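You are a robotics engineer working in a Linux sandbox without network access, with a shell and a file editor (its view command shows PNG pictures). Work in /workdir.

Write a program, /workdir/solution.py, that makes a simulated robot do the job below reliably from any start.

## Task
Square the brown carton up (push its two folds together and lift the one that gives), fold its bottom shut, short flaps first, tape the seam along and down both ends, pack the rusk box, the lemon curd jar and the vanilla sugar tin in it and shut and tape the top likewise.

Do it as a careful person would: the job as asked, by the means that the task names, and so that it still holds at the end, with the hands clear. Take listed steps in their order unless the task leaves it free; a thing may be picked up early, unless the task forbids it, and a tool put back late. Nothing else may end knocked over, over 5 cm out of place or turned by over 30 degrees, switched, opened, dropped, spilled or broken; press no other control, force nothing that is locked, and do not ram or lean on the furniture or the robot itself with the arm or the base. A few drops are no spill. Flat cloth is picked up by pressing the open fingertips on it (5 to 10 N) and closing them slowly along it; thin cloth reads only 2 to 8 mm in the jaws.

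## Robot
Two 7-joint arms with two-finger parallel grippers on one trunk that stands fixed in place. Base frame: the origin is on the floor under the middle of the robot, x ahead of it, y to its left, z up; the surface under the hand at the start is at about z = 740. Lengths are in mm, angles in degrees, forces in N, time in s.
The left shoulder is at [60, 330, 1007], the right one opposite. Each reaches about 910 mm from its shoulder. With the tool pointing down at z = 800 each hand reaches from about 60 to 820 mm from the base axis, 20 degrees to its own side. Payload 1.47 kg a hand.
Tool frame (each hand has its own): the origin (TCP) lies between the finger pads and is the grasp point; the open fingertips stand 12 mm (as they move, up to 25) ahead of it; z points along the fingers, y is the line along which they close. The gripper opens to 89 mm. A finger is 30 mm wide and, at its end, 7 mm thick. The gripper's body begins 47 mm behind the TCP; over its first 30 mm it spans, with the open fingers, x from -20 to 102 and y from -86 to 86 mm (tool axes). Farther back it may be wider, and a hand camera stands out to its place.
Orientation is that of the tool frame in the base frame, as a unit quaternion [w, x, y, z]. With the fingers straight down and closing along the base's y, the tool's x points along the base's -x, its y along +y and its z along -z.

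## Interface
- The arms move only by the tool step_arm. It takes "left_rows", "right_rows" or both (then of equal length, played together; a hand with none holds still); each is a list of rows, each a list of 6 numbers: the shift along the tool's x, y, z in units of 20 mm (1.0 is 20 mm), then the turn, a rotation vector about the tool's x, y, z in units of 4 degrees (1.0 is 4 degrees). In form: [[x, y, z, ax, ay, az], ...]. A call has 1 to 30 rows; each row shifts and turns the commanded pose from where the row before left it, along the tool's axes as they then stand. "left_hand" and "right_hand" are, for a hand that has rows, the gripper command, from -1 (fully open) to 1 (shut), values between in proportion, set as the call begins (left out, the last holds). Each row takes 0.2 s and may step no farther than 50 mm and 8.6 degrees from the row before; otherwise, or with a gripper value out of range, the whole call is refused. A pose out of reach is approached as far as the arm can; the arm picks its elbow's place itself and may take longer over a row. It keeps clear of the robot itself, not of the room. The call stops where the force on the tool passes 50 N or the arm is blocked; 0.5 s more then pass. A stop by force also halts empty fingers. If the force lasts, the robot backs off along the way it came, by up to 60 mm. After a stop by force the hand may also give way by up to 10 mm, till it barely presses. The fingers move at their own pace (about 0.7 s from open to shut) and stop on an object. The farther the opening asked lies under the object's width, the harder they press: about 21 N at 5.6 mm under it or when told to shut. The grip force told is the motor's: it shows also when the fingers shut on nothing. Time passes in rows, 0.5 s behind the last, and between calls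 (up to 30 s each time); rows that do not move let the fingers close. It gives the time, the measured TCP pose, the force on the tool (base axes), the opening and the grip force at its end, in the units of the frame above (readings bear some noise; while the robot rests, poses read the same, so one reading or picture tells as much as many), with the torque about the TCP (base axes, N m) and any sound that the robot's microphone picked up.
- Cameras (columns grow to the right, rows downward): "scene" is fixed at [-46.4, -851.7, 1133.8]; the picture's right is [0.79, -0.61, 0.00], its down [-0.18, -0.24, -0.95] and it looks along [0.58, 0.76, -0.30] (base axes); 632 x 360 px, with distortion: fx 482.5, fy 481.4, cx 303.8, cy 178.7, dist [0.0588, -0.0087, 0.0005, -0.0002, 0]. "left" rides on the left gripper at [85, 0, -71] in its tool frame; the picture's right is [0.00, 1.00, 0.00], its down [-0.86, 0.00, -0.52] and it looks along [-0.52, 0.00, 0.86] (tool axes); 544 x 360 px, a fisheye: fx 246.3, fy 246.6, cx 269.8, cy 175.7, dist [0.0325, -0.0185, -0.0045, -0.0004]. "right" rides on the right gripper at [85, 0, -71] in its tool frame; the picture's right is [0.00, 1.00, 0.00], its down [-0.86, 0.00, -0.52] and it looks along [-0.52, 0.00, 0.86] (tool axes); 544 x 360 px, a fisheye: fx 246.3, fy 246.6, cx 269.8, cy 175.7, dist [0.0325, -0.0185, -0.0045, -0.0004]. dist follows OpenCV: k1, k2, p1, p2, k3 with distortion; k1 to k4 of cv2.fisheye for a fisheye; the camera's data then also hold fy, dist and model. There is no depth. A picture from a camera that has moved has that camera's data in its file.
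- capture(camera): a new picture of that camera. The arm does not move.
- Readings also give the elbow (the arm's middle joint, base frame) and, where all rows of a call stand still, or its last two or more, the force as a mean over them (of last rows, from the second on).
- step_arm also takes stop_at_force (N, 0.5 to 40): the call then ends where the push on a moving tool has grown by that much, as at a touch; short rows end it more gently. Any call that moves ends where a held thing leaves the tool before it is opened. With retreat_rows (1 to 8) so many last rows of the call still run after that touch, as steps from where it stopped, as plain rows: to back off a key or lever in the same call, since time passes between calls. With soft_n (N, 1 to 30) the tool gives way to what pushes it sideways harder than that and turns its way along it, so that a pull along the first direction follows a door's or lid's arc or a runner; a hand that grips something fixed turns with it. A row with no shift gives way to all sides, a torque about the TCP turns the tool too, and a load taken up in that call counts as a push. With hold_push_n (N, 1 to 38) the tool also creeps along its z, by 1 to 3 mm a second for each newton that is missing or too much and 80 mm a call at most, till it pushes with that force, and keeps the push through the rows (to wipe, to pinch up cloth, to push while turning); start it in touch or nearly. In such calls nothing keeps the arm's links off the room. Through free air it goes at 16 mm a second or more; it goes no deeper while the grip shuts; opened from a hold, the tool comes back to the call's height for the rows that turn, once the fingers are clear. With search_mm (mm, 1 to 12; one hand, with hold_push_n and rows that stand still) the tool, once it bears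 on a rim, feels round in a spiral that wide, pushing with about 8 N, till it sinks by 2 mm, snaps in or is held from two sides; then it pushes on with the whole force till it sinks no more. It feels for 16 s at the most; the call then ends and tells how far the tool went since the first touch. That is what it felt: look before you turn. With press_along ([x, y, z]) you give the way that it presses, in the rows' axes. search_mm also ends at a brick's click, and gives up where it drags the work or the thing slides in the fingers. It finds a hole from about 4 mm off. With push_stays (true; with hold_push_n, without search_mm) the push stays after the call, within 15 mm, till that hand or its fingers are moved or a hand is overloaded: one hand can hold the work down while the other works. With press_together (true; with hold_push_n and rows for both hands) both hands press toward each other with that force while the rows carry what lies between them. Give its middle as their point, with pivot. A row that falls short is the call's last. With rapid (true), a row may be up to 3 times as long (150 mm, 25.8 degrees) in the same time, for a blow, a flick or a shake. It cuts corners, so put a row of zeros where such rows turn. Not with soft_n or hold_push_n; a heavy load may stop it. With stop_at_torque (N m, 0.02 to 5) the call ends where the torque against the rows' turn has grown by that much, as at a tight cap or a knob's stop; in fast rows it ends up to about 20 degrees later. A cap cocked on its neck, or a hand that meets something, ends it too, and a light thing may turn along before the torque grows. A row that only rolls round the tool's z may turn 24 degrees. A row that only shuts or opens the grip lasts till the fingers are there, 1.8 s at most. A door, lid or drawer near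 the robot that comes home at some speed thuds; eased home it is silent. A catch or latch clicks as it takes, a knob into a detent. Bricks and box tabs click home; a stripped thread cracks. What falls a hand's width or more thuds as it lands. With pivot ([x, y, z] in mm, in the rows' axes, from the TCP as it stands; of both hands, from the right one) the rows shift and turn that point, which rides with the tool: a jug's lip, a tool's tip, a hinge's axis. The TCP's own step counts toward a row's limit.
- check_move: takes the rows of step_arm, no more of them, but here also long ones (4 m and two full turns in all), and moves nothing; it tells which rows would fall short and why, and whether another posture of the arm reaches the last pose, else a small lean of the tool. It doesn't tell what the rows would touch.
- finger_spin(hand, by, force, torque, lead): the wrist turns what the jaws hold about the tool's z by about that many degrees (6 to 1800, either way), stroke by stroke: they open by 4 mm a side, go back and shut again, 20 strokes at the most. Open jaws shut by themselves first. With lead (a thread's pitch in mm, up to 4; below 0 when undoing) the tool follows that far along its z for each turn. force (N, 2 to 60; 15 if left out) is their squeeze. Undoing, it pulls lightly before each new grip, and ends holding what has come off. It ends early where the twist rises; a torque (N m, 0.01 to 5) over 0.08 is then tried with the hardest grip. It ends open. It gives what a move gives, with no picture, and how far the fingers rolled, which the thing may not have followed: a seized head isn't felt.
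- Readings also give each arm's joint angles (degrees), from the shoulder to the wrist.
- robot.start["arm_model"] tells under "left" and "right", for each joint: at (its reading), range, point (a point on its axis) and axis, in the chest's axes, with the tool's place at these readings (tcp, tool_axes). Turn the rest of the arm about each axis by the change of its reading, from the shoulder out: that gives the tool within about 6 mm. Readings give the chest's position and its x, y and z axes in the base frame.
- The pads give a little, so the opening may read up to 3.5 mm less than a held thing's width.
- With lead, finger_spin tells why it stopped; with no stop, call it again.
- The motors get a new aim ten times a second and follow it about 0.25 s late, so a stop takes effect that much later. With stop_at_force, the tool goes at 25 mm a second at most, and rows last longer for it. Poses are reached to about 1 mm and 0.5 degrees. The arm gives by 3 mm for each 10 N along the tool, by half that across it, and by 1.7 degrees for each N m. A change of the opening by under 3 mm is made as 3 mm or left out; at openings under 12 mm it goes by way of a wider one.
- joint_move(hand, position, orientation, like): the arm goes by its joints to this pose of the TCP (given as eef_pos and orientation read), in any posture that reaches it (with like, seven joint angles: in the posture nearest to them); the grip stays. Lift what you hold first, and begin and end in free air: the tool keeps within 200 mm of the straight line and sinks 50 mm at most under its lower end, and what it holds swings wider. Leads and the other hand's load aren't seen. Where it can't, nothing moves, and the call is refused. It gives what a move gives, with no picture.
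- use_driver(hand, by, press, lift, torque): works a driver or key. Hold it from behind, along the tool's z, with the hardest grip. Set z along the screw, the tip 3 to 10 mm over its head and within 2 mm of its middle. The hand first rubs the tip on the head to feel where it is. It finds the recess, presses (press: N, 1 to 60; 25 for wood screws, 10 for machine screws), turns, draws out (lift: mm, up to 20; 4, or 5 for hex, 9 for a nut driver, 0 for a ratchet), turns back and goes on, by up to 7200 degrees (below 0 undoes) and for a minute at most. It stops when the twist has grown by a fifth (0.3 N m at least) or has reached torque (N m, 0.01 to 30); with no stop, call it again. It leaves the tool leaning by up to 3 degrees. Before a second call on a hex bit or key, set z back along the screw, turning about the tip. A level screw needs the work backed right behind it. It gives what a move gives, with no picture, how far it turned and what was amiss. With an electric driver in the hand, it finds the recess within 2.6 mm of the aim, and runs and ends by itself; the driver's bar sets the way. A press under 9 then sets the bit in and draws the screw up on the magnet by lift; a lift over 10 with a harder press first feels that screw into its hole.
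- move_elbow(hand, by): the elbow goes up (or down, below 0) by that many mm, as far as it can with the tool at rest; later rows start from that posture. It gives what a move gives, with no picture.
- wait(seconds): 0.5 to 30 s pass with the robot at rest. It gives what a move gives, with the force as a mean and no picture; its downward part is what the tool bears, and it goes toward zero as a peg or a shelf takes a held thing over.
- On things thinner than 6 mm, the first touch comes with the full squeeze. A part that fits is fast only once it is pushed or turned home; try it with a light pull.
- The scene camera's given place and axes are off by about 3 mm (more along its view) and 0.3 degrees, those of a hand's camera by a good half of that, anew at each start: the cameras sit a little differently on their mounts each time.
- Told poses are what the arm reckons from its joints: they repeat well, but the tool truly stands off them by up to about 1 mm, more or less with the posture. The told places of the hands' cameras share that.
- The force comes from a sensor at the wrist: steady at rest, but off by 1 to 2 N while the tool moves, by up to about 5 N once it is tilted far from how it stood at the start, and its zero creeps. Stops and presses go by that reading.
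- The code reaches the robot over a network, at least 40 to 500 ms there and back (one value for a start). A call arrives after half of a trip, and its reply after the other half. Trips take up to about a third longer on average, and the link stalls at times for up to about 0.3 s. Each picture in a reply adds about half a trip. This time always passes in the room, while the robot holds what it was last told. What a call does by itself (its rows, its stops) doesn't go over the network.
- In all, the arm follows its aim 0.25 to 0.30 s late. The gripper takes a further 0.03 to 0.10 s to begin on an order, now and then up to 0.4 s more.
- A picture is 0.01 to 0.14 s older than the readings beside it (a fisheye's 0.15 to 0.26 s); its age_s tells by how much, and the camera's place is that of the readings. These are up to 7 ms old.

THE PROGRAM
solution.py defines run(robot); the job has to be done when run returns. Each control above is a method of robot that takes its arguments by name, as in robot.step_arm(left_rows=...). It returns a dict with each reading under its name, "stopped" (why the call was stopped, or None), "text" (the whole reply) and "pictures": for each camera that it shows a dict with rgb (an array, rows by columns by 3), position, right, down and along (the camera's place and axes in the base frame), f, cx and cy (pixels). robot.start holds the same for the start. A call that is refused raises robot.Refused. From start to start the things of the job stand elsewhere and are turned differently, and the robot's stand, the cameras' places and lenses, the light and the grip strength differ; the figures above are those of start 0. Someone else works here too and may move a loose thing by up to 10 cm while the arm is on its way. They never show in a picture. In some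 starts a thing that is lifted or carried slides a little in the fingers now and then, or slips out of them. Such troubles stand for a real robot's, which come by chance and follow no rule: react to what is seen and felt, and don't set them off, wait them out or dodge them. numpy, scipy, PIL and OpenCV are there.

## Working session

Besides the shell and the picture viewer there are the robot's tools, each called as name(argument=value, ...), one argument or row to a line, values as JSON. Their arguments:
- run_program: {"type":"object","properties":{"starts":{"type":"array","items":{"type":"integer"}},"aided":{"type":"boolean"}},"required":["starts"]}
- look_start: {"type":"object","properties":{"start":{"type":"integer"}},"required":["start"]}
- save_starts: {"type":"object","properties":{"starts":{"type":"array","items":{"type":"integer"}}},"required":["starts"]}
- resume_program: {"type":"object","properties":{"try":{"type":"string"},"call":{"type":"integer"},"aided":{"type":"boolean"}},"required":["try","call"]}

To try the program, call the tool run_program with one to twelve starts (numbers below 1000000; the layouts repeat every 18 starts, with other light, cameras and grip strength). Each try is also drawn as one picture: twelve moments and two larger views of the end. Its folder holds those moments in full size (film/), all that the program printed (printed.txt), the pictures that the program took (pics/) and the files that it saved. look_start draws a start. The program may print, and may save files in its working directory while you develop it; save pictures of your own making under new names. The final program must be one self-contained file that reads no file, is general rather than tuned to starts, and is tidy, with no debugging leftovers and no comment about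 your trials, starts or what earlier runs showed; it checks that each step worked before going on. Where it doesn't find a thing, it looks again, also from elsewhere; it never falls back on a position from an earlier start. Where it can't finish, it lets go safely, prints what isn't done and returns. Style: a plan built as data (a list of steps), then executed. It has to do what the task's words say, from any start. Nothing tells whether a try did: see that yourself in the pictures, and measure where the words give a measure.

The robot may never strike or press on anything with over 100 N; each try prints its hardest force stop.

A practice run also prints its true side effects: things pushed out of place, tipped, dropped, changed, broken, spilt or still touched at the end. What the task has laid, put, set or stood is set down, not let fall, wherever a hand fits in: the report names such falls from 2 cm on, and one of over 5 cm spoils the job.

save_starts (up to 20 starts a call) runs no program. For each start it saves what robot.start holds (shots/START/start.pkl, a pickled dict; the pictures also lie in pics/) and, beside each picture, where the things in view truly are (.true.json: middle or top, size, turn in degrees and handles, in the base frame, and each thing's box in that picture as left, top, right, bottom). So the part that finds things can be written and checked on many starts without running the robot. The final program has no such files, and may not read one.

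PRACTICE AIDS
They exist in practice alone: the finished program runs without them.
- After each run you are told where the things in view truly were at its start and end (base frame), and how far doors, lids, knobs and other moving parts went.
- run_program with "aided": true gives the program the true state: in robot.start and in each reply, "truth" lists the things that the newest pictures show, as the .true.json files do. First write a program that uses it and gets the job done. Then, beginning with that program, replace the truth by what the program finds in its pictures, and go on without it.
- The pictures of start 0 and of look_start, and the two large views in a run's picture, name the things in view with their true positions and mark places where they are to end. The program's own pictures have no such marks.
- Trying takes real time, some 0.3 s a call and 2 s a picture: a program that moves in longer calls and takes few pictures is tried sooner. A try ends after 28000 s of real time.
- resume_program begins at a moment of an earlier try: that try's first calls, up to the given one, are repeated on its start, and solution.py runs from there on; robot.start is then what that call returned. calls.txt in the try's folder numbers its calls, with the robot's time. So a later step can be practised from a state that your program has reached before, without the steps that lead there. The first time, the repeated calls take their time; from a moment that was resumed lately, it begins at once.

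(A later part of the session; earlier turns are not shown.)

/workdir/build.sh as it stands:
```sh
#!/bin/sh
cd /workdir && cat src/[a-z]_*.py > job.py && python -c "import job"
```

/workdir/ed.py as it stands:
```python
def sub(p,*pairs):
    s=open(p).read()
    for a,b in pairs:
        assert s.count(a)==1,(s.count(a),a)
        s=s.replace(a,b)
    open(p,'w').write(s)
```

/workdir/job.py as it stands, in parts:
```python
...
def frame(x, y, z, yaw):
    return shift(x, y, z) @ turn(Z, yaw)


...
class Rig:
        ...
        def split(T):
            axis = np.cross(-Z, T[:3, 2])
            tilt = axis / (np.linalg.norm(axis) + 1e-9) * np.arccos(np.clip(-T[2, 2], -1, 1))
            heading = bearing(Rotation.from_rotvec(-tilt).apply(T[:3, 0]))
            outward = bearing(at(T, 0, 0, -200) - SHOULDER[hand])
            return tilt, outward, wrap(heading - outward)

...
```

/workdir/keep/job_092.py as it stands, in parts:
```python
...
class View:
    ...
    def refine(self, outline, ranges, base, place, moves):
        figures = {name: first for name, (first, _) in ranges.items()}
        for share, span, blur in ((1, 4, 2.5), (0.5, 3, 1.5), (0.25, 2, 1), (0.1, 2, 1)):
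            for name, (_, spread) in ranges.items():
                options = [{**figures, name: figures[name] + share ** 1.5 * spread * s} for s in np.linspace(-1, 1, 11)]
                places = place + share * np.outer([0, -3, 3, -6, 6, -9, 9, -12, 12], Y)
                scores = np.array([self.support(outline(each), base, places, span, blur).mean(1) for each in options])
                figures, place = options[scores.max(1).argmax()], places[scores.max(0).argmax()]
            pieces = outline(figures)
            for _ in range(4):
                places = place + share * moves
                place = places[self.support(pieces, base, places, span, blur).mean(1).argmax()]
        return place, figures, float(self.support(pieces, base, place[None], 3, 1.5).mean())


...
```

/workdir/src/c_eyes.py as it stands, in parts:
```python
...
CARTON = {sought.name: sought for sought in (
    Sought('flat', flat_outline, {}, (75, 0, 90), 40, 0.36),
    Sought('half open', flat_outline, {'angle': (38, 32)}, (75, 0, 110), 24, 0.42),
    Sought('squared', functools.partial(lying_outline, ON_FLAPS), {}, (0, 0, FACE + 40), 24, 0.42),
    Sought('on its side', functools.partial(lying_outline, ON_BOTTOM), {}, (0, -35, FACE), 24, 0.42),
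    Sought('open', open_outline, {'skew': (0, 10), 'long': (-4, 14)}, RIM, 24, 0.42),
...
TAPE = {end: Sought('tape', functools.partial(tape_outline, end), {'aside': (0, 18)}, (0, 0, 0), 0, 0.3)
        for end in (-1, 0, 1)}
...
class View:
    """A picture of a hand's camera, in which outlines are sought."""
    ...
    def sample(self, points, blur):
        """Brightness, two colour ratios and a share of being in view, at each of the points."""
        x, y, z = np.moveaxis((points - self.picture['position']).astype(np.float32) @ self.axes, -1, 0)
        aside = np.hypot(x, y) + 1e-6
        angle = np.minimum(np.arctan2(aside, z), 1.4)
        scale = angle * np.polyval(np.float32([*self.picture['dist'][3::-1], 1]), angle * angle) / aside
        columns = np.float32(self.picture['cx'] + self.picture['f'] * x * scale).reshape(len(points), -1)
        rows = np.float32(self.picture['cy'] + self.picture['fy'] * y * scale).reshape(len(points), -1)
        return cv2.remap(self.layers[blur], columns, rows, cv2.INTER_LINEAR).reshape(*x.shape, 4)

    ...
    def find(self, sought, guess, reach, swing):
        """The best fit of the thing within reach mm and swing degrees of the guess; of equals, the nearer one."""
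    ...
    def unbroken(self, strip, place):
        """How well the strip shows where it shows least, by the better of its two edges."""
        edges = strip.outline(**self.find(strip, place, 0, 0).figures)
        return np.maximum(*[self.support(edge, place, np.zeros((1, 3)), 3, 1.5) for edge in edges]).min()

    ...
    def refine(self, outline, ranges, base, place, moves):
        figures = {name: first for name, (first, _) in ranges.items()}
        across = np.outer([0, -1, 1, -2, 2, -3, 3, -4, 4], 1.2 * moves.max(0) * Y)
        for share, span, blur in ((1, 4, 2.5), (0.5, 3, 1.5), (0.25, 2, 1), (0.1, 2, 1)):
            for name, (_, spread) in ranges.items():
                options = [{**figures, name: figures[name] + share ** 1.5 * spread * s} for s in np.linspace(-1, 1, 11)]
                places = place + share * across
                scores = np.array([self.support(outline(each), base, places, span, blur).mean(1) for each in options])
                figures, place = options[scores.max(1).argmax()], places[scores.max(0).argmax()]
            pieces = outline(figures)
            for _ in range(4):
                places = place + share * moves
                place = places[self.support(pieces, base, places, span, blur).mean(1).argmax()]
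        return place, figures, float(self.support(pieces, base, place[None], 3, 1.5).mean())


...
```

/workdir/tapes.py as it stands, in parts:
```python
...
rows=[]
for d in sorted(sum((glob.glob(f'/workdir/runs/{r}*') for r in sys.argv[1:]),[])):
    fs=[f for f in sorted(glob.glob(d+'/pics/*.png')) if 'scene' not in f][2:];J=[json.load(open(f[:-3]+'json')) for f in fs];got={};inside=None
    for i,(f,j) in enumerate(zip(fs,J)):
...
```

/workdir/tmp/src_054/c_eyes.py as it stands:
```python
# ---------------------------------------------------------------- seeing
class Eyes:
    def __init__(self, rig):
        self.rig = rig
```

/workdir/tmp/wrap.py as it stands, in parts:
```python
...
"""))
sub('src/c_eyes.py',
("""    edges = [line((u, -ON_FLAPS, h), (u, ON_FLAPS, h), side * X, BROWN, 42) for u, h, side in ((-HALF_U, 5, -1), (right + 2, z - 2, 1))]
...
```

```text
truly, at the start (base frame, mm): brown carton middle [361.0, -94.0, 742.0], turned -92.0 degrees; rusk box middle [431.0, 275.0, 770.0], turned 30.0 degrees; brown carton inside top [316.0, -92.0, 818.0], turned -92.0 degrees; lemon curd jar middle [464.0, 190.0, 772.0], turned 27.0 degrees; vanilla sugar tin middle [523.0, 119.0, 770.0], turned 27.0 degrees; brown carton back top flap middle [443.0, -248.0, 751.0], turned to 0.0 degrees (shut 90.0, open 0.0); brown carton front top flap middle [449.0, -98.0, 742.0], turned to 0.0 degrees (shut 90.0, open 0.0); brown carton back wall middle [354.0, -244.0, 751.0], turned to 178.0 degrees (shut 90.0, open 0.0); brown carton left top flap middle [447.0, -63.0, 748.0], turned to 0.0 degrees (shut 90.0, open 0.0); brown carton left wall middle [362.0, -59.0, 748.0], turned to 2.0 degrees (shut 90.0, open 0.0); gift board middle [473.0, 195.0, 745.0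], turned 27.0 degrees; brown carton back bottom flap middle [265.0, -240.0, 751.0], turned to 0.0 degrees (shut 90.0, open 0.0); red tape gun middle [424.0, -493.0, 769.0], turned -11.0 degrees; brown carton front bottom flap middle [272.0, -90.0, 742.0], turned to 0.0 degrees (shut 90.0, open 0.0); brown carton left bottom flap middle [277.0, -55.0, 748.0], turned to 0.0 degrees (shut 90.0, open 0.0); carton leaflet middle [776.0, 60.0, 873.0], turned -99.0 degrees
truly, at the end (base frame, mm): brown carton middle [502.0, -178.0, 792.0], turned -95.0 degrees; red tape gun middle [422.0, -490.0, 769.0], turned -11.0 degrees; brown carton right top flap middle [421.0, -241.0, 839.0], turned to 90.0 degrees (shut 90.0, open 0.0); brown carton right wall middle [416.0, -279.0, 792.0], turned to 92.2 degrees (shut 90.0, open 0.0); brown carton front top flap middle [464.0, -174.0, 843.0], turned to 90.1 degrees (shut 90.0, open 0.0); brown carton back top flap middle [388.0, -161.0, 843.0], turned to 90.3 degrees (shut 90.0, open 0.0); checked napkin middle [525.0, -744.0, 758.0], its own corners [[562.0, -711.0, 741.0], [621.0, -802.0, 741.0], [537.0, -841.0, 741.0], [395.0, -635.0, 741.0]], 28% lying open; brown carton back wall middle [350.0, -158.0, 792.0], turned to 87.8 degrees (shut 90.0, open 0.0); gift board middle [473.0, 195.0, 745.0], turned 27.0 degrees; brown carton left top flap middle [431.0, -94.0, 839.0], turned to 90.0 degrees (shut 90.0, open 0.0)
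truly, parts that move: brown carton back top flap turns from 90 (shut) to 0 (open) degrees: 0 at the start, -95.7 to 90.5 on the way, 90.3 at the end; brown carton front top flap turns from 90 (shut) to 0 (open) degrees: 0 at the start, -94.4 to 90.3 on the way, 90.1 at the end; brown carton back wall turns from 90 (shut) to 0 (open) degrees: 178 at the start, 45 to 178 on the way, 87.8 at the end; brown carton left top flap turns from 90 (shut) to 0 (open) degrees: 0 at the start, 0 to 96.1 on the way, 90 at the end; brown carton left wall turns from 90 (shut) to 0 (open) degrees: 2 at the start, 2 to 135 on the way, 92.2 at the end; brown carton back bottom flap turns from 90 (shut) to 0 (open) degrees: 0 at the start, 0 to 90.3 on the way, 90 at the end; brown carton front bottom flap turns from 90 (shut) to 0 (open) degrees: 0 at the start, 0 to 90.7 on the way, 90 at the end; brown carton left bottom flap turns from 90 (shut) to 0 (open) degrees: 0 at the start, 0 to 131.7 on the way, 89.7 at the end
Could not check the tape on the top: tape is missing down the left end.
The carton is packed, shut and taped.

start 5004: the program ran to its end; ended at 1141 s after 429 calls; force stops 0; side effects: none; picture: runs/092_start5004/film.png
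truly, at the start (base frame, mm): brown carton middle [399.0, -190.0, 742.0], turned -68.0 degrees; rusk box middle [342.0, 223.0, 770.0], turned 23.0 degrees; brown carton inside top [357.0, -207.0, 818.0], turned -68.0 degrees; lemon curd jar middle [363.0, 135.0, 772.0], turned 20.0 degrees; vanilla sugar tin middle [412.0, 57.0, 770.0], turned 20.0 degrees; gift board middle [372.0, 138.0, 745.0], turned 20.0 degrees; carton leaflet middle [698.0, 23.0, 873.0], turned -90.0 degrees; brown carton left wall middle [385.0, -157.0, 748.0], turned to 2.0 degrees (shut 90.0, open 0.0); brown carton left bottom flap middle [307.0, -189.0, 748.0], turned to 0.0 degrees (shut 90.0, open 0.0); brown carton back wall middle [455.0, -328.0, 751.0], turned to 178.0 degrees (shut 90.0, open 0.0); brown carton front bottom flap middle [316.0, -223.0, 742.0], turned to 0.0 degrees (shut 90.0, open 0.0); brown carton left top flap middle [464.0, -125.0, 748.0], turned to 0.0 degrees (shut 90.0, open 0.0); brown carton front top flap middle [481.0, -156.0, 742.0], turned to 0.0 degrees (shut 90.0, open 0.0); brown carton back bottom flap middle [373.0, -362.0, 751.0], turned to 0.0 degrees (shut 90.0, open 0.0); brown carton back top flap middle [538.0, -295.0, 751.0], turned to 0.0 degrees (shut 90.0, open 0.0); red tape gun middle [421.0, -525.0, 769.0], turned 2.0 degrees
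truly, at the end (base frame, mm): brown carton middle [499.0, -196.0, 792.0], turned -96.0 degrees; red tape gun middle [417.0, -526.0, 769.0], turned 2.0 degrees; brown carton right top flap middle [416.0, -258.0, 839.0], turned to 90.0 degrees (shut 90.0, open 0.0); brown carton right wall middle [411.0, -296.0, 792.0], turned to 92.2 degrees (shut 90.0, open 0.0); brown carton front top flap middle [461.0, -192.0, 843.0], turned to 90.1 degrees (shut 90.0, open 0.0); brown carton back top flap middle [385.0, -178.0, 843.0], turned to 90.3 degrees (shut 90.0, open 0.0); brown carton back wall middle [347.0, -174.0, 792.0], turned to 87.8 degrees (shut 90.0, open 0.0); checked napkin middle [525.0, -794.0, 758.0], its own corners [[562.0, -761.0, 741.0], [621.0, -852.0, 741.0], [537.0, -891.0, 741.0], [395.0, -685.0, 741.0]], 28% lying open; brown carton left top flap middle [429.0, -111.0, 839.0], turned to 90.0 degrees (shut 90.0, open 0.0)
truly, parts that move: brown carton left wall turns from 90 (shut) to 0 (open) degrees: 2 at the start, 2 to 135 on the way, 92.2 at the end; brown carton left bottom flap turns from 90 (shut) to 0 (open) degrees: 0 at the start, 0 to 130.4 on the way, 89.7 at the end; brown carton back wall turns from 90 (shut) to 0 (open) degrees: 178 at the start, 45 to 178 on the way, 87.8 at the end; brown carton front bottom flap turns from 90 (shut) to 0 (open) degrees: 0 at the start, 0 to 90.6 on the way, 90 at the end; brown carton left top flap turns from 90 (shut) to 0 (open) degrees: 0 at the start, 0 to 95.5 on the way, 90 at the end; brown carton front top flap turns from 90 (shut) to 0 (open) degrees: 0 at the start, -93.8 to 90.3 on the way, 90.1 at the end; brown carton back bottom flap turns from 90 (shut) to 0 (open) degrees: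 0 at the start, 0 to 90.3 on the way, 90 at the end; brown carton back top flap turns from 90 (shut) to 0 (open) degrees: 0 at the start, -94.9 to 90.4 on the way, 90.3 at the end
Could not check the tape on the bottom: tape is missing down the right end.
The carton is packed, shut and taped.

start 5005: the program ran to its end; ended at 1017 s after 424 calls; force stops 0; side effects: none; picture: runs/092_start5005/film.png
truly, at the start (base frame, mm): brown carton middle [369.0, -206.0, 742.0], turned -98.0 degrees; rusk box middle [524.0, 103.0, 770.0], turned -108.0 degrees; brown carton inside top [325.0, -200.0, 818.0], turned -98.0 degrees; lemon curd jar middle [444.0, 144.0, 772.0], turned -111.0 degrees; vanilla sugar tin middle [352.0, 157.0, 770.0], turned -111.0 degrees; gift board middle [440.0, 135.0, 745.0], turned -111.0 degrees; brown carton back wall middle [348.0, -355.0, 751.0], turned to 178.0 degrees (shut 90.0, open 0.0); brown carton left wall middle [374.0, -171.0, 748.0], turned to 2.0 degrees (shut 90.0, open 0.0); brown carton front top flap middle [457.0, -219.0, 742.0], turned to 0.0 degrees (shut 90.0, open 0.0); brown carton left top flap middle [458.0, -183.0, 748.0], turned to 0.0 degrees (shut 90.0, open 0.0); brown carton back top flap middle [436.0, -367.0, 751.0], turned to 0.0 degrees (shut 90.0, open 0.0); brown carton left bottom flap middle [290.0, -160.0, 748.0], turned to 0.0 degrees (shut 90.0, open 0.0); brown carton front bottom flap middle [281.0, -194.0, 742.0], turned to 0.0 degrees (shut 90.0, open 0.0); brown carton back bottom flap middle [260.0, -342.0, 751.0], turned to 0.0 degrees (shut 90.0, open 0.0); brown carton right wall middle [343.0, -390.0, 744.0], turned to 2.0 degrees (shut 90.0, open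 0.0); brown carton right top flap middle [428.0, -401.0, 744.0], turned to -0.0 degrees (shut 90.0, open 0.0)
truly, at the end (base frame, mm): brown carton middle [501.0, -181.0, 792.0], turned -96.0 degrees; red tape gun middle [438.0, -550.0, 769.0], turned 18.0 degrees; brown carton right top flap middle [419.0, -244.0, 839.0], turned to 90.0 degrees (shut 90.0, open 0.0); brown carton right wall middle [414.0, -282.0, 792.0], turned to 92.2 degrees (shut 90.0, open 0.0); brown carton front top flap middle [463.0, -178.0, 843.0], turned to 90.1 degrees (shut 90.0, open 0.0); brown carton back top flap middle [387.0, -164.0, 843.0], turned to 90.3 degrees (shut 90.0, open 0.0); brown carton back wall middle [349.0, -160.0, 792.0], turned to 87.8 degrees (shut 90.0, open 0.0); brown carton left top flap middle [431.0, -97.0, 839.0], turned to 90.0 degrees (shut 90.0, open 0.0)
truly, parts that move: brown carton back wall turns from 90 (shut) to 0 (open) degrees: 178 at the start, 45 to 178 on the way, 87.8 at the end; brown carton left wall turns from 90 (shut) to 0 (open) degrees: 2 at the start, 2 to 135 on the way, 92.2 at the end; brown carton front top flap turns from 90 (shut) to 0 (open) degrees: 0 at the start, -94.4 to 90.3 on the way, 90.1 at the end; brown carton left top flap turns from 90 (shut) to 0 (open) degrees: 0 at the start, 0 to 96.3 on the way, 90 at the end; brown carton back top flap turns from 90 (shut) to 0 (open) degrees: 0 at the start, -95.3 to 90.5 on the way, 90.3 at the end; brown carton left bottom flap turns from 90 (shut) to 0 (open) degrees: 0 at the start, 0 to 134.2 on the way, 89.7 at the end; brown carton front bottom flap turns from 90 (shut) to 0 (open) degrees: 0 at the start, 0 to 90.5 on the way, 90 at the end; brown carton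 back bottom flap turns from 90 (shut) to 0 (open) degrees: 0 at the start, -0.5 to 90.3 on the way, 90 at the end
Could not check the tape on the top: tape is missing down the right end.
The carton is packed, shut and taped.

start 5006: the program ran to its end; ended at 1291 s after 490 calls; force stops 0; side effects: none; picture: runs/092_start5006/film.png
truly, at the start (base frame, mm): brown carton middle [417.0, -209.0, 742.0], turned -94.0 degrees; rusk box middle [420.0, 157.0, 770.0], turned 4.0 degrees; brown carton inside top [372.0, -206.0, 818.0], turned -94.0 degrees; lemon curd jar middle [411.0, 67.0, 772.0], turned 1.0 degrees; vanilla sugar tin middle [433.0, -23.0, 770.0], turned 1.0 degrees; gift board middle [421.0, 67.0, 745.0], turned 1.0 degrees; brown carton left wall middle [419.0, -174.0, 748.0], turned to 2.0 degrees (shut 90.0, open 0.0); brown carton left bottom flap middle [334.0, -168.0, 748.0], turned to 0.0 degrees (shut 90.0, open 0.0); brown carton front bottom flap middle [328.0, -202.0, 742.0], turned to 0.0 degrees (shut 90.0, open 0.0); brown carton back wall middle [406.0, -358.0, 751.0], turned to 178.0 degrees (shut 90.0, open 0.0); brown carton back bottom flap middle [317.0, -352.0, 751.0], turned to 0.0 degrees (shut 90.0, open 0.0); brown carton left top flap middle [504.0, -180.0, 748.0], turned to 0.0 degrees (shut 90.0, open 0.0); brown carton front top flap middle [505.0, -215.0, 742.0], turned to 0.0 degrees (shut 90.0, open 0.0); brown carton back top flap middle [495.0, -365.0, 751.0], turned to 0.0 degrees (shut 90.0, open 0.0); red tape gun middle [440.0, -554.0, 769.0], turned -3.0 degrees
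truly, at the end (base frame, mm): brown carton middle [520.0, -260.0, 792.0], turned -96.0 degrees; brown carton right top flap middle [437.0, -322.0, 839.0], turned to 89.9 degrees (shut 90.0, open 0.0); red tape gun middle [435.0, -554.0, 769.0], turned -3.0 degrees; brown carton right wall middle [431.0, -360.0, 792.0], turned to 92.2 degrees (shut 90.0, open 0.0); brown carton front top flap middle [482.0, -256.0, 843.0], turned to 90.1 degrees (shut 90.0, open 0.0); brown carton back top flap middle [406.0, -242.0, 843.0], turned to 90.2 degrees (shut 90.0, open 0.0); brown carton back wall middle [368.0, -238.0, 792.0], turned to 87.8 degrees (shut 90.0, open 0.0); brown carton left top flap middle [450.0, -175.0, 839.0], turned to 89.9 degrees (shut 90.0, open 0.0); brown carton left wall middle [456.0, -138.0, 792.0], turned to 92.2 degrees (shut 90.0, open 0.0)
truly, parts that move: brown carton left wall turns from 90 (shut) to 0 (open) degrees: 2 at the start, 2 to 135 on the way, 92.2 at the end; brown carton left bottom flap turns from 90 (shut) to 0 (open) degrees: 0 at the start, 0 to 131.2 on the way, 89.7 at the end; brown carton front bottom flap turns from 90 (shut) to 0 (open) degrees: 0 at the start, 0 to 90.6 on the way, 90 at the end; brown carton back wall turns from 90 (shut) to 0 (open) degrees: 178 at the start, 45 to 178 on the way, 87.8 at the end; brown carton back bottom flap turns from 90 (shut) to 0 (open) degrees: 0 at the start, -1.7 to 90.3 on the way, 90 at the end; brown carton left top flap turns from 90 (shut) to 0 (open) degrees: 0 at the start, 0 to 96.3 on the way, 89.9 at the end; brown carton front top flap turns from 90 (shut) to 0 (open) degrees: 0 at the start, -95.8 to 90.3 on the way, 90.1 at the end; brown carton back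 top flap turns from 90 (shut) to 0 (open) degrees: 0 at the start, -94 to 90.5 on the way, 90.2 at the end
Could not check the tape on the top: tape is missing down the right end.
Could not check the tape on the top: tape is missing down the right end.
The carton is packed, shut and taped.

start 5007: the program ran to its end; ended at 1673 s after 657 calls; force stops 0; side effects: none; picture: runs/092_start5007/film.png
truly, at the start (base frame, mm): brown carton middle [421.0, -54.0, 742.0], turned -94.0 degrees; rusk box middle [457.0, 310.0, 770.0], turned -50.0 degrees; brown carton inside top [376.0, -51.0, 818.0], turned -94.0 degrees; lemon curd jar middle [379.0, 264.0, 772.0], turned -53.0 degrees; vanilla sugar tin middle [319.0, 193.0, 770.0], turned -53.0 degrees; brown carton back wall middle [411.0, -204.0, 751.0], turned to 178.0 degrees (shut 90.0, open 0.0); brown carton left wall middle [423.0, -19.0, 748.0], turned to 2.0 degrees (shut 90.0, open 0.0); brown carton front top flap middle [509.0, -60.0, 742.0], turned to 0.0 degrees (shut 90.0, open 0.0); brown carton back top flap middle [499.0, -209.0, 751.0], turned to 0.0 degrees (shut 90.0, open 0.0); brown carton left top flap middle [508.0, -25.0, 748.0], turned to 0.0 degrees (shut 90.0, open 0.0); gift board middle [385.0, 256.0, 745.0], turned -53.0 degrees; brown carton front bottom flap middle [332.0, -48.0, 742.0], turned to 0.0 degrees (shut 90.0, open 0.0); brown carton back bottom flap middle [322.0, -198.0, 751.0], turned to 0.0 degrees (shut 90.0, open 0.0); brown carton left bottom flap middle [338.0, -13.0, 748.0], turned to 0.0 degrees (shut 90.0, open 0.0); red tape gun middle [416.0, -454.0, 769.0], turned 15.0 degrees; carton leaflet middle [736.0, 146.0, 873.0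], turned -97.0 degrees
truly, at the end (base frame, mm): brown carton middle [514.0, -169.0, 792.0], turned -94.0 degrees; brown carton right top flap middle [433.0, -237.0, 839.0], turned to 89.9 degrees (shut 90.0, open 0.0); brown carton right wall middle [430.0, -275.0, 792.0], turned to 90.2 degrees (shut 90.0, open 0.0); checked napkin middle [525.0, -694.0, 758.0], its own corners [[562.0, -661.0, 741.0], [621.0, -752.0, 741.0], [537.0, -791.0, 741.0], [395.0, -585.0, 741.0]], 28% lying open; gift board middle [385.0, 256.0, 745.0], turned -53.0 degrees; brown carton back top flap middle [399.0, -161.0, 843.0], turned to 90.2 degrees (shut 90.0, open 0.0); brown carton front top flap middle [476.0, -167.0, 843.0], turned to 89.9 degrees (shut 90.0, open 0.0); red tape gun middle [694.0, -471.0, 769.0], turned 4.0 degrees; brown carton back wall middle [361.0, -159.0, 792.0], turned to 89.8 degrees (shut 90.0, open 0.0)
truly, parts that move: brown carton back wall turns from 90 (shut) to 0 (open) degrees: 178 at the start, 45 to 178 on the way, 89.8 at the end; brown carton left wall turns from 90 (shut) to 0 (open) degrees: 2 at the start, 2 to 135 on the way, 90.2 at the end; brown carton front top flap turns from 90 (shut) to 0 (open) degrees: 0 at the start, -95.8 to 90.3 on the way, 89.9 at the end; brown carton back top flap turns from 90 (shut) to 0 (open) degrees: 0 at the start, -95 to 90.7 on the way, 90.2 at the end; brown carton left top flap turns from 90 (shut) to 0 (open) degrees: 0 at the start, 0 to 97 on the way, 89.9 at the end; brown carton front bottom flap turns from 90 (shut) to 0 (open) degrees: 0 at the start, -0.3 to 90.5 on the way, 90 at the end; brown carton back bottom flap turns from 90 (shut) to 0 (open) degrees: 0 at the start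, -0.4 to 90.3 on the way, 90 at the end; brown carton left bottom flap turns from 90 (shut) to 0 (open) degrees: 0 at the start, 0 to 128.8 on the way, 89.7 at the end
Could not tape the bottom seam and both ends: the right hand lost what it held.
Could not check the tape on the top: tape is missing down the left end.
Could not check the tape on the top: tape is missing down the right end.
Could not check the tape on the top: tape is missing down the left end.
Could not check the tape on the top: tape is missing down the left end.
Could not tape the top seam and both ends: the right hand lost what it held.
Could not check the tape on the top: tape is missing down the left end.
Not done: check the tape on the top; put the tape gun back; take the hands clear.

start 5008: the program ran to its end; ended at 1076 s after 425 calls; force stops 0; side effects: none; picture: runs/092_start5008/film.png
truly, at the start (base frame, mm): rusk box middle [490.0, 55.0, 770.0], turned 127.0 degrees; brown carton inside top [467.0, -199.0, 818.0], turned -66.0 degrees; lemon curd jar middle [571.0, 96.0, 772.0], turned 124.0 degrees; vanilla sugar tin middle [635.0, 163.0, 770.0], turned 124.0 degrees; brown carton back wall middle [568.0, -319.0, 751.0], turned to 178.0 degrees (shut 90.0, open 0.0); brown carton back bottom flap middle [487.0, -354.0, 751.0], turned to 0.0 degrees (shut 90.0, open 0.0); brown carton back top flap middle [649.0, -283.0, 751.0], turned to 0.0 degrees (shut 90.0, open 0.0); brown carton front bottom flap middle [427.0, -217.0, 742.0], turned to 0.0 degrees (shut 90.0, open 0.0); brown carton left wall middle [494.0, -149.0, 748.0], turned to 2.0 degrees (shut 90.0, open 0.0); brown carton front top flap middle [590.0, -146.0, 742.0], turned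 to 0.0 degrees (shut 90.0, open 0.0); brown carton left bottom flap middle [416.0, -183.0, 748.0], turned to 0.0 degrees (shut 90.0, open 0.0); brown carton left top flap middle [572.0, -115.0, 748.0], turned to 0.0 degrees (shut 90.0, open 0.0); red tape gun middle [575.0, -608.0, 769.0], turned 19.0 degrees
truly, at the end (base frame, mm): brown carton middle [514.0, -185.0, 792.0], turned -97.0 degrees; brown carton right top flap middle [431.0, -247.0, 839.0], turned to 90.0 degrees (shut 90.0, open 0.0); brown carton right wall middle [425.0, -285.0, 792.0], turned to 92.2 degrees (shut 90.0, open 0.0); red tape gun middle [575.0, -605.0, 769.0], turned 20.0 degrees; brown carton front top flap middle [476.0, -181.0, 843.0], turned to 90.2 degrees (shut 90.0, open 0.0); brown carton back top flap middle [400.0, -166.0, 843.0], turned to 90.3 degrees (shut 90.0, open 0.0); brown carton back wall middle [362.0, -162.0, 792.0], turned to 87.8 degrees (shut 90.0, open 0.0); brown carton left top flap middle [445.0, -100.0, 839.0], turned to 90.0 degrees (shut 90.0, open 0.0)
truly, parts that move: brown carton back wall turns from 90 (shut) to 0 (open) degrees: 178 at the start, 45 to 178 on the way, 87.8 at the end; brown carton back bottom flap turns from 90 (shut) to 0 (open) degrees: 0 at the start, 0 to 90.3 on the way, 90 at the end; brown carton back top flap turns from 90 (shut) to 0 (open) degrees: 0 at the start, -94.8 to 90.5 on the way, 90.3 at the end; brown carton front bottom flap turns from 90 (shut) to 0 (open) degrees: 0 at the start, 0 to 90.7 on the way, 90 at the end; brown carton left wall turns from 90 (shut) to 0 (open) degrees: 2 at the start, 2 to 135 on the way, 92.2 at the end; brown carton front top flap turns from 90 (shut) to 0 (open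) degrees: 0 at the start, -95.6 to 90.3 on the way, 90.2 at the end; brown carton left bottom flap turns from 90 (shut) to 0 (open) degrees: 0 at the start, 0 to 130.2 on the way, 89.7 at the end; brown carton left top flap turns from 90 (shut) to 0 (open) degrees: 0 at the start, 0 to 96.8 on the way, 90 at the end
The carton is packed, shut and taped.

start 5009: the program ran to its end; ended at 1483 s after 595 calls; force stops 0; side effects: none; picture: runs/092_start5009/film.png
truly, at the start (base frame, mm): brown carton middle [516.0, -166.0, 742.0], turned -79.0 degrees; rusk box middle [466.0, 81.0, 770.0], turned 164.0 degrees; brown carton inside top [473.0, -175.0, 818.0], turned -79.0 degrees; lemon curd jar middle [504.0, 163.0, 772.0], turned 161.0 degrees; vanilla sugar tin middle [515.0, 254.0, 770.0], turned 161.0 degrees; brown carton left bottom flap middle [426.0, -148.0, 748.0], turned to 0.0 degrees (shut 90.0, open 0.0); brown carton front bottom flap middle [429.0, -183.0, 742.0], turned to 0.0 degrees (shut 90.0, open 0.0); brown carton left wall middle [510.0, -132.0, 748.0], turned to 2.0 degrees (shut 90.0, open 0.0); gift board middle [495.0, 166.0, 745.0], turned 161.0 degrees; brown carton back bottom flap middle [458.0, -330.0, 751.0], turned to 0.0 degrees (shut 90.0, open 0.0); brown carton left top flap middle [593.0, -116.0, 748.0], turned to 0.0 degrees (shut 90.0, open 0.0); brown carton back wall middle [545.0, -313.0, 751.0], turned to 178.0 degrees (shut 90.0, open 0.0); brown carton front top flap middle [604.0, -149.0, 742.0], turned to 0.0 degrees (shut 90.0, open 0.0); brown carton right bottom flap middle [468.0, -364.0, 744.0], turned to -0.0 degrees (shut 90.0, open 0.0); brown carton back top flap middle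 [632.0, -297.0, 751.0], turned to 0.0 degrees (shut 90.0, open 0.0); carton leaflet middle [787.0, 82.0, 873.0], turned -74.0 degrees
truly, at the end (base frame, mm): brown carton middle [527.0, -169.0, 792.0], turned -93.0 degrees; brown carton right top flap middle [448.0, -236.0, 839.0], turned to 89.9 degrees (shut 90.0, open 0.0); brown carton right wall middle [444.0, -274.0, 792.0], turned to 92.1 degrees (shut 90.0, open 0.0); brown carton back top flap middle [412.0, -157.0, 843.0], turned to 90.2 degrees (shut 90.0, open 0.0); brown carton front top flap middle [489.0, -167.0, 843.0], turned to 90.1 degrees (shut 90.0, open 0.0); brown carton back wall middle [374.0, -155.0, 792.0], turned to 87.9 degrees (shut 90.0, open 0.0); red tape gun middle [701.0, -566.0, 769.0], turned 4.0 degrees; checked napkin middle [575.0, -794.0, 758.0], its own corners [[612.0, -761.0, 741.0], [671.0, -852.0, 741.0], [587.0, -891.0, 741.0], [445.0, -685.0, 741.0]], 28% lying open; gift board middle [495.0, 166.0, 745.0], turned 161.0 degrees
truly, parts that move: brown carton left bottom flap turns from 90 (shut) to 0 (open) degrees: 0 at the start, 0 to 122 on the way, 89.7 at the end; brown carton front bottom flap turns from 90 (shut) to 0 (open) degrees: 0 at the start, 0 to 90.6 on the way, 90 at the end; brown carton left wall turns from 90 (shut) to 0 (open) degrees: 2 at the start, 2 to 135 on the way, 92.1 at the end; brown carton back bottom flap turns from 90 (shut) to 0 (open) degrees: 0 at the start, 0 to 90.3 on the way, 90 at the end; brown carton left top flap turns from 90 (shut) to 0 (open) degrees: 0 at the start, 0 to 96.3 on the way, 89.9 at the end; brown carton back wall turns from 90 (shut) to 0 (open) degrees: 178 at the start, 45 to 178 on the way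, 87.9 at the end; brown carton front top flap turns from 90 (shut) to 0 (open) degrees: 0 at the start, -96.4 to 90.3 on the way, 90.1 at the end; brown carton right bottom flap turns from 90 (shut) to 0 (open) degrees: -0 at the start, -0 to 145.7 on the way, 89.7 at the end
Could not pack the lemon curd jar: the fingers missed the lemon curd jar.
Could not check the tape on the top: tape is missing down the right end.
Could not check the tape on the top: tape is missing down the right end.
Could not check the tape on the top: tape is missing down the right end.
Could not check the tape on the top: tape is missing down the right end.
Could not check the tape on the top: tape is missing along the seam.
Not done: check the tape on the top; put the tape gun back; take the hands clear.

start 5010: the program ran to its end; ended at 1185 s after 443 calls; force stops 0; side effects: none; picture: runs/092_start5010/film.png
truly, at the start (base frame, mm): brown carton middle [435.0, -2.0, 742.0], turned -81.0 degrees; rusk box middle [429.0, 245.0, 770.0], turned 96.0 degrees; brown carton inside top [391.0, -8.0, 818.0], turned -81.0 degrees; lemon curd jar middle [519.0, 239.0, 772.0], turned 93.0 degrees; vanilla sugar tin middle [608.0, 263.0, 770.0], turned 93.0 degrees; brown carton left bottom flap middle [346.0, 20.0, 748.0], turned to 0.0 degrees (shut 90.0, open 0.0); brown carton left wall middle [430.0, 33.0, 748.0], turned to 2.0 degrees (shut 90.0, open 0.0); brown carton front bottom flap middle [347.0, -15.0, 742.0], turned to 0.0 degrees (shut 90.0, open 0.0); brown carton back bottom flap middle [370.0, -163.0, 751.0], turned to 0.0 degrees (shut 90.0, open 0.0); brown carton back wall middle [458.0, -150.0, 751.0], turned to 178.0 degrees (shut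 90.0, open 0.0); brown carton left top flap middle [514.0, 46.0, 748.0], turned to 0.0 degrees (shut 90.0, open 0.0); brown carton front top flap middle [523.0, 12.0, 742.0], turned to 0.0 degrees (shut 90.0, open 0.0); brown carton back top flap middle [546.0, -136.0, 751.0], turned to 0.0 degrees (shut 90.0, open 0.0); gift board middle [518.0, 249.0, 745.0], turned 93.0 degrees
truly, at the end (base frame, mm): brown carton middle [504.0, -180.0, 792.0], turned -96.0 degrees; red tape gun middle [461.0, -425.0, 769.0], turned 17.0 degrees; brown carton right top flap middle [422.0, -243.0, 839.0], turned to 90.0 degrees (shut 90.0, open 0.0); brown carton right wall middle [417.0, -281.0, 792.0], turned to 92.2 degrees (shut 90.0, open 0.0); checked napkin middle [575.0, -694.0, 758.0], its own corners [[612.0, -661.0, 741.0], [671.0, -752.0, 741.0], [587.0, -791.0, 741.0], [445.0, -585.0, 741.0]], 28% lying open; brown carton front top flap middle [466.0, -176.0, 843.0], turned to 90.1 degrees (shut 90.0, open 0.0); brown carton back top flap middle [390.0, -162.0, 843.0], turned to 90.3 degrees (shut 90.0, open 0.0); gift board middle [518.0, 249.0, 745.0], turned 93.0 degrees; brown carton back wall middle [352.0, -159.0, 792.0], turned to 87.8 degrees (shut 90.0, open 0.0); brown carton left top flap middle [434.0, -96.0, 839.0], turned to 90.0 degrees (shut 90.0, open 0.0)
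truly, parts that move: brown carton left bottom flap turns from 90 (shut) to 0 (open) degrees: 0 at the start, 0 to 121.8 on the way, 89.7 at the end; brown carton left wall turns from 90 (shut) to 0 (open) degrees: 2 at the start, 2 to 135 on the way, 92.2 at the end; brown carton front bottom flap turns from 90 (shut) to 0 (open) degrees: 0 at the start, 0 to 90.7 on the way, 90 at the end; brown carton back bottom flap turns from 90 (shut) to 0 (open) degrees: 0 at the start, 0 to 90.3 on the way, 90 at the end; brown carton back wall turns from 90 (shut) to 0 (open) degrees: 178 at the start, 45 to 178 on the way, 87.8 at the end; brown carton left top flap turns from 90 (shut) to 0 (open) degrees: 0 at the start, 0 to 96.5 on the way, 90 at the end; brown carton front top flap turns from 90 (shut) to 0 (open) degrees: 0 at the start, -95.6 to 90.3 on the way, 90.1 at the end; brown carton back top flap turns from 90 (shut) to 0 (open) degrees: 0 at the start, -94.9 to 90.5 on the way, 90.3 at the end
Could not put the tape gun down: the right hand lost what it held.
Could not check the tape on the bottom: tape is missing down the right end.
The carton is packed, shut and taped.

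start 5011: the program ran to its end; ended at 1613 s after 597 calls; force stops 0; side effects: none; picture: runs/092_start5011/film.png
truly, at the start (base frame, mm): brown carton middle [426.0, -72.0, 742.0], turned -110.0 degrees; rusk box middle [342.0, 163.0, 770.0], turned 156.0 degrees; brown carton inside top [384.0, -57.0, 818.0], turned -110.0 degrees; lemon curd jar middle [392.0, 238.0, 772.0], turned 153.0 degrees; vanilla sugar tin middle [415.0, 327.0, 770.0], turned 153.0 degrees; brown carton back wall middle [374.0, -213.0, 751.0], turned to 178.0 degrees (shut 90.0, open 0.0); brown carton front top flap middle [509.0, -103.0, 742.0], turned to 0.0 degrees (shut 90.0, open 0.0); brown carton left wall middle [438.0, -39.0, 748.0], turned to 2.0 degrees (shut 90.0, open 0.0); brown carton back top flap middle [458.0, -244.0, 751.0], turned to 0.0 degrees (shut 90.0, open 0.0); brown carton left top flap middle [518.0, -69.0, 748.0], turned to 0.0 degrees (shut 90.0, open 0.0); gift board middle [383.0, 243.0, 745.0], turned 153.0 degrees; brown carton front bottom flap middle [343.0, -42.0, 742.0], turned to 0.0 degrees (shut 90.0, open 0.0); brown carton left bottom flap middle [359.0, -10.0, 748.0], turned to 0.0 degrees (shut 90.0, open 0.0); brown carton back bottom flap middle [291.0, -182.0, 751.0], turned to 0.0 degrees (shut 90.0, open 0.0); red tape gun middle [424.0, -430.0, 769.0], turned -1.0 degrees; carton leaflet middle [761.0, 160.0, 873.0], turned -89.0 degrees
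truly, at the end (base frame, mm): brown carton middle [502.0, -174.0, 792.0], turned -93.0 degrees; brown carton right top flap middle [423.0, -241.0, 839.0], turned to 89.9 degrees (shut 90.0, open 0.0); brown carton right wall middle [420.0, -279.0, 792.0], turned to 92.1 degrees (shut 90.0, open 0.0); checked napkin middle [525.0, -694.0, 758.0], its own corners [[562.0, -661.0, 741.0], [621.0, -752.0, 741.0], [537.0, -791.0, 741.0], [395.0, -585.0, 741.0]], 28% lying open; brown carton front top flap middle [464.0, -172.0, 843.0], turned to 90.0 degrees (shut 90.0, open 0.0); gift board middle [383.0, 243.0, 745.0], turned 153.0 degrees; brown carton back top flap middle [387.0, -163.0, 843.0], turned to 90.2 degrees (shut 90.0, open 0.0); red tape gun middle [696.0, -457.0, 769.0], turned 4.0 degrees; brown carton back wall middle [349.0, -161.0, 792.0], turned to 87.9 degrees (shut 90.0, open 0.0)
truly, parts that move: brown carton back wall turns from 90 (shut) to 0 (open) degrees: 178 at the start, 45 to 178 on the way, 87.9 at the end; brown carton front top flap turns from 90 (shut) to 0 (open) degrees: 0 at the start, -95.4 to 90.3 on the way, 90 at the end; brown carton left wall turns from 90 (shut) to 0 (open) degrees: 2 at the start, 2 to 135 on the way, 92.1 at the end; brown carton back top flap turns from 90 (shut) to 0 (open) degrees: 0 at the start, -95.8 to 90.5 on the way, 90.2 at the end; brown carton left top flap turns from 90 (shut) to 0 (open) degrees: 0 at the start, 0 to 96.1 on the way, 89.9 at the end; brown carton front bottom flap turns from 90 (shut) to 0 (open) degrees: 0 at the start, 0 to 90.6 on the way, 90 at the end; brown carton left bottom flap turns from 90 (shut) to 0 (open) degrees: 0 at the start, 0 to 130.7 on the way, 89.7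 at the end; brown carton back bottom flap turns from 90 (shut) to 0 (open) degrees: 0 at the start, -2 to 90.3 on the way, 90 at the end
Could not pack the lemon curd jar: the fingers missed the lemon curd jar.
Could not check the tape on the top: tape is missing down the right end.
Could not check the tape on the top: tape is missing down the left end.
Could not check the tape on the top: tape is missing down the right end.
Could not check the tape on the top: tape is missing down the left end.
Could not check the tape on the top: tape is missing down the left end.
Not done: check the tape on the top; put the tape gun back; take the hands clear.
```

```bash
cd /workdir && cp keep/job_088.py solution.py && python - <<'E'
from ed import sub
sub('src/c_eyes.py',("""        figures = {name: first for name, (first, _) in ranges.items()}
        for share, span, blur""","""        figures = {name: first for name, (first, _) in ranges.items()}
        across = np.outer([0, -1, 1, -2, 2, -3, 3, -4, 4], 1.2 * moves.max(0) * Y)
        for share, span, blur"""),
("places = place + share * np.outer([0, -3, 3, -6, 6, -9, 9, -12, 12], Y)","places = place + share * across"))
E
./build.sh; cat > tmp/q8.py <<'E'
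import sys,glob,json,numpy as np,cam,importlib.util
from multiprocessing import Pool
def load(p):
    s=importlib.util.spec_from_file_location(p.split('/')[-1][:-3],p);m=importlib.util.module_from_spec(s);s.loader.exec_module(m);return m
M={k:load(p) for k,p in (('088','keep/job_088.py'),('092','keep/job_092.py'),('fixed','job.py'))}
def one(d):
    out=[]
    fs=[f for f in sorted(glob.glob(d+'/pics/*.png')) if 'scene' not in f][2:];J=[json.load(open(f[:-3]+'json')) for f in fs]
    for i,(f,j) in enumerate(zip(fs,J)):
        if 'left' in f and 0<i<len(fs)-1 and 'right' in fs[i+1] and abs(J[i+1]['position'][2]-j['position'][2])<6 and 480<j['position'][1]-J[i+1]['position'][1]<580:
            low=j['position'][2]<1085;c=[cam.load(fs[k]) for k in(i-1,i,i+1)];row=[]
            for m in M.values():
                F=m.View(c[0],45).find(m.CARTON['shut'],m.frame(*c[0]['position'][:2],m.TABLE+(m.ON_BOTTOM if low else m.ON_FLAPS),-97),60,24).pose
                row.append([m.View(p,0 if e<0 else 45).unbroken(m.TAPE[e],F) for p,e in zip(c,(0,-1,1))])
            out.append((d.split('/')[-1],f.split('/')[-1][:3],np.array(row)))
    return out
with Pool(2) as p: R=sum(p.map(one,sorted(sum((glob.glob(f'runs/{r}*') for r in sys.argv[1:]),[]))),[])
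A=np.array([r[2] for r in R]).min(2)
for i,k in enumerate(M): print(k,'checks',len(A),'below 0.3:',(A[:,i]<=.3).sum(),'lowest',np.sort(A[:,i])[:8].round(2))
for r in R:
    if r[2][2].min()<.42: print(r[0],r[1],r[2].round(2).tolist())
E
time OMP_NUM_THREADS=1 OPENBLAS_NUM_THREADS=1 python tmp/q8.py 092 088 087
```

```text
088 checks 96 below 0.3: 0 lowest [0.54 0.6  0.61 0.61 0.61 0.64 0.65 0.65]
092 checks 96 below 0.3: 54 lowest [0. 0. 0. 0. 0. 0. 0. 0.]
fixed checks 96 below 0.3: 0 lowest [0.51 0.56 0.6  0.61 0.62 0.63 0.63 0.63]
real	1m18.663s
user	2m11.918s
sys	0m8.344s
```

```bash
cd /workdir && for r in 5009 5011; do python - <<E
import glob,json
for f in sorted(glob.glob('/workdir/runs/092_start$r/pics/*.json')):
    j=json.load(open(f));n=int(f.split('/')[-1][:3])
    if 280<n<360: print(f.split('/')[-1][:5],[round(x) for x in j['position']],end='; ')
print()
E
done
```

```text
293_r [441, -170, 1218]; 297_r [441, -170, 1218]; 302_l [505, 160, 1095]; 307_r [503, 54, 920]; 318_r [442, -169, 1218]; 323_l [507, 163, 1095]; 327_l [496, 83, 1095]; 333_r [421, 157, 921]; 351_r [443, -168, 1219]; 353_r [443, -168, 1219]; 358_l [516, 254, 1090]; 
293_r [420, -167, 1219]; 295_r [420, -167, 1219]; 300_l [394, 237, 1095]; 306_r [420, 136, 921]; 316_r [421, -167, 1220]; 322_l [392, 238, 1097]; 327_l [360, 161, 1095]; 333_r [466, 132, 922]; 351_r [423, -165, 1219]; 353_r [423, -165, 1219]; 359_l [417, 329, 1090]; 
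```

```bash
cd /workdir && cp job.py solution.py && cp job.py keep/job_093.py && awk 'length>120' solution.py | wc -l && python -c "import solution; print(solution.run)" && wc -l solution.py && diff keep/job_088.py solution.py | head -200
```

```text
0
<function run at 0x7f823baadc60>
1537 solution.py
627a628
>         across = np.outer([0, -1, 1, -2, 2, -3, 3, -4, 4], 1.2 * moves.max(0) * Y)
630,632c631,634
<                 values = figures[name] + share ** 1.5 * spread * np.linspace(-1, 1, 11)
<                 figures = max(({**figures, name: value} for value in values),
<                               key=lambda option: self.support(outline(option), base, place[None], span, blur).mean())
---
>                 options = [{**figures, name: figures[name] + share ** 1.5 * spread * s} for s in np.linspace(-1, 1, 11)]
>                 places = place + share * across
>                 scores = np.array([self.support(outline(each), base, places, span, blur).mean(1) for each in options])
>                 figures, place = options[scores.max(1).argmax()], places[scores.max(0).argmax()]
1346a1349,1351
>     def neighbours(self, name):
>         return [T for other, T in self.goods.items() if other != name and other not in self.packed]
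> 
1349,1350c1354
<         good = self.goods[name]
<         others = [T for other, T in self.goods.items() if other != name and other not in self.packed]
---
>         good, others = self.goods[name], self.neighbours(name)
1385a1390,1409
>     def take_good(self, name, hand, tool):
>         rig, width = self.rig, GOODS[name][1]
>         require(not rig.move(**{hand: tool}, speed=5, stop_at_force=6), f'the fingers do not get round the {name}')
>         rig.take(hand, width - 1, width - 9, name)
> 
>     def make_room(self, name, hand, good, grip):
>         """Draws a box by its end away from a neighbour that stands where a finger has to go. Tells its frame then."""
>         rig = self.rig
>         for other in self.neighbours(name):
>             along, aside, _ = at(inv(good), other[:3, 3])
>             if name not in LIDS and abs(along) < 45 and abs(aside) < 80:
>                 end = shift(-np.copysign(42, along), 0, 0) @ grip
>                 rig.move(**{hand: raised(good @ end, 35)}, speed=20)
>                 self.take_good(name, hand, good @ end)
>                 good = self.goods[name] = good @ shift(0, aside - np.copysign(88, aside), 0)
>                 rig.move(**{hand: good @ end}, speed=5)
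>                 rig.release(hand, GOODS[name][1] + 20)
>                 rig.move(**{hand: raised(good @ end, 35)}, speed=15)
>         return good
> 
1395a1420
>             T = self.make_room(name, hand, T, grip)
1401,1402c1426
<         require(not rig.move(**{hand: T @ grip}, speed=5, stop_at_force=6), f'the fingers do not get round the {name}')
<         rig.take(hand, width - 1, width - 9, name)
---
>         self.take_good(name, hand, T @ grip)
```

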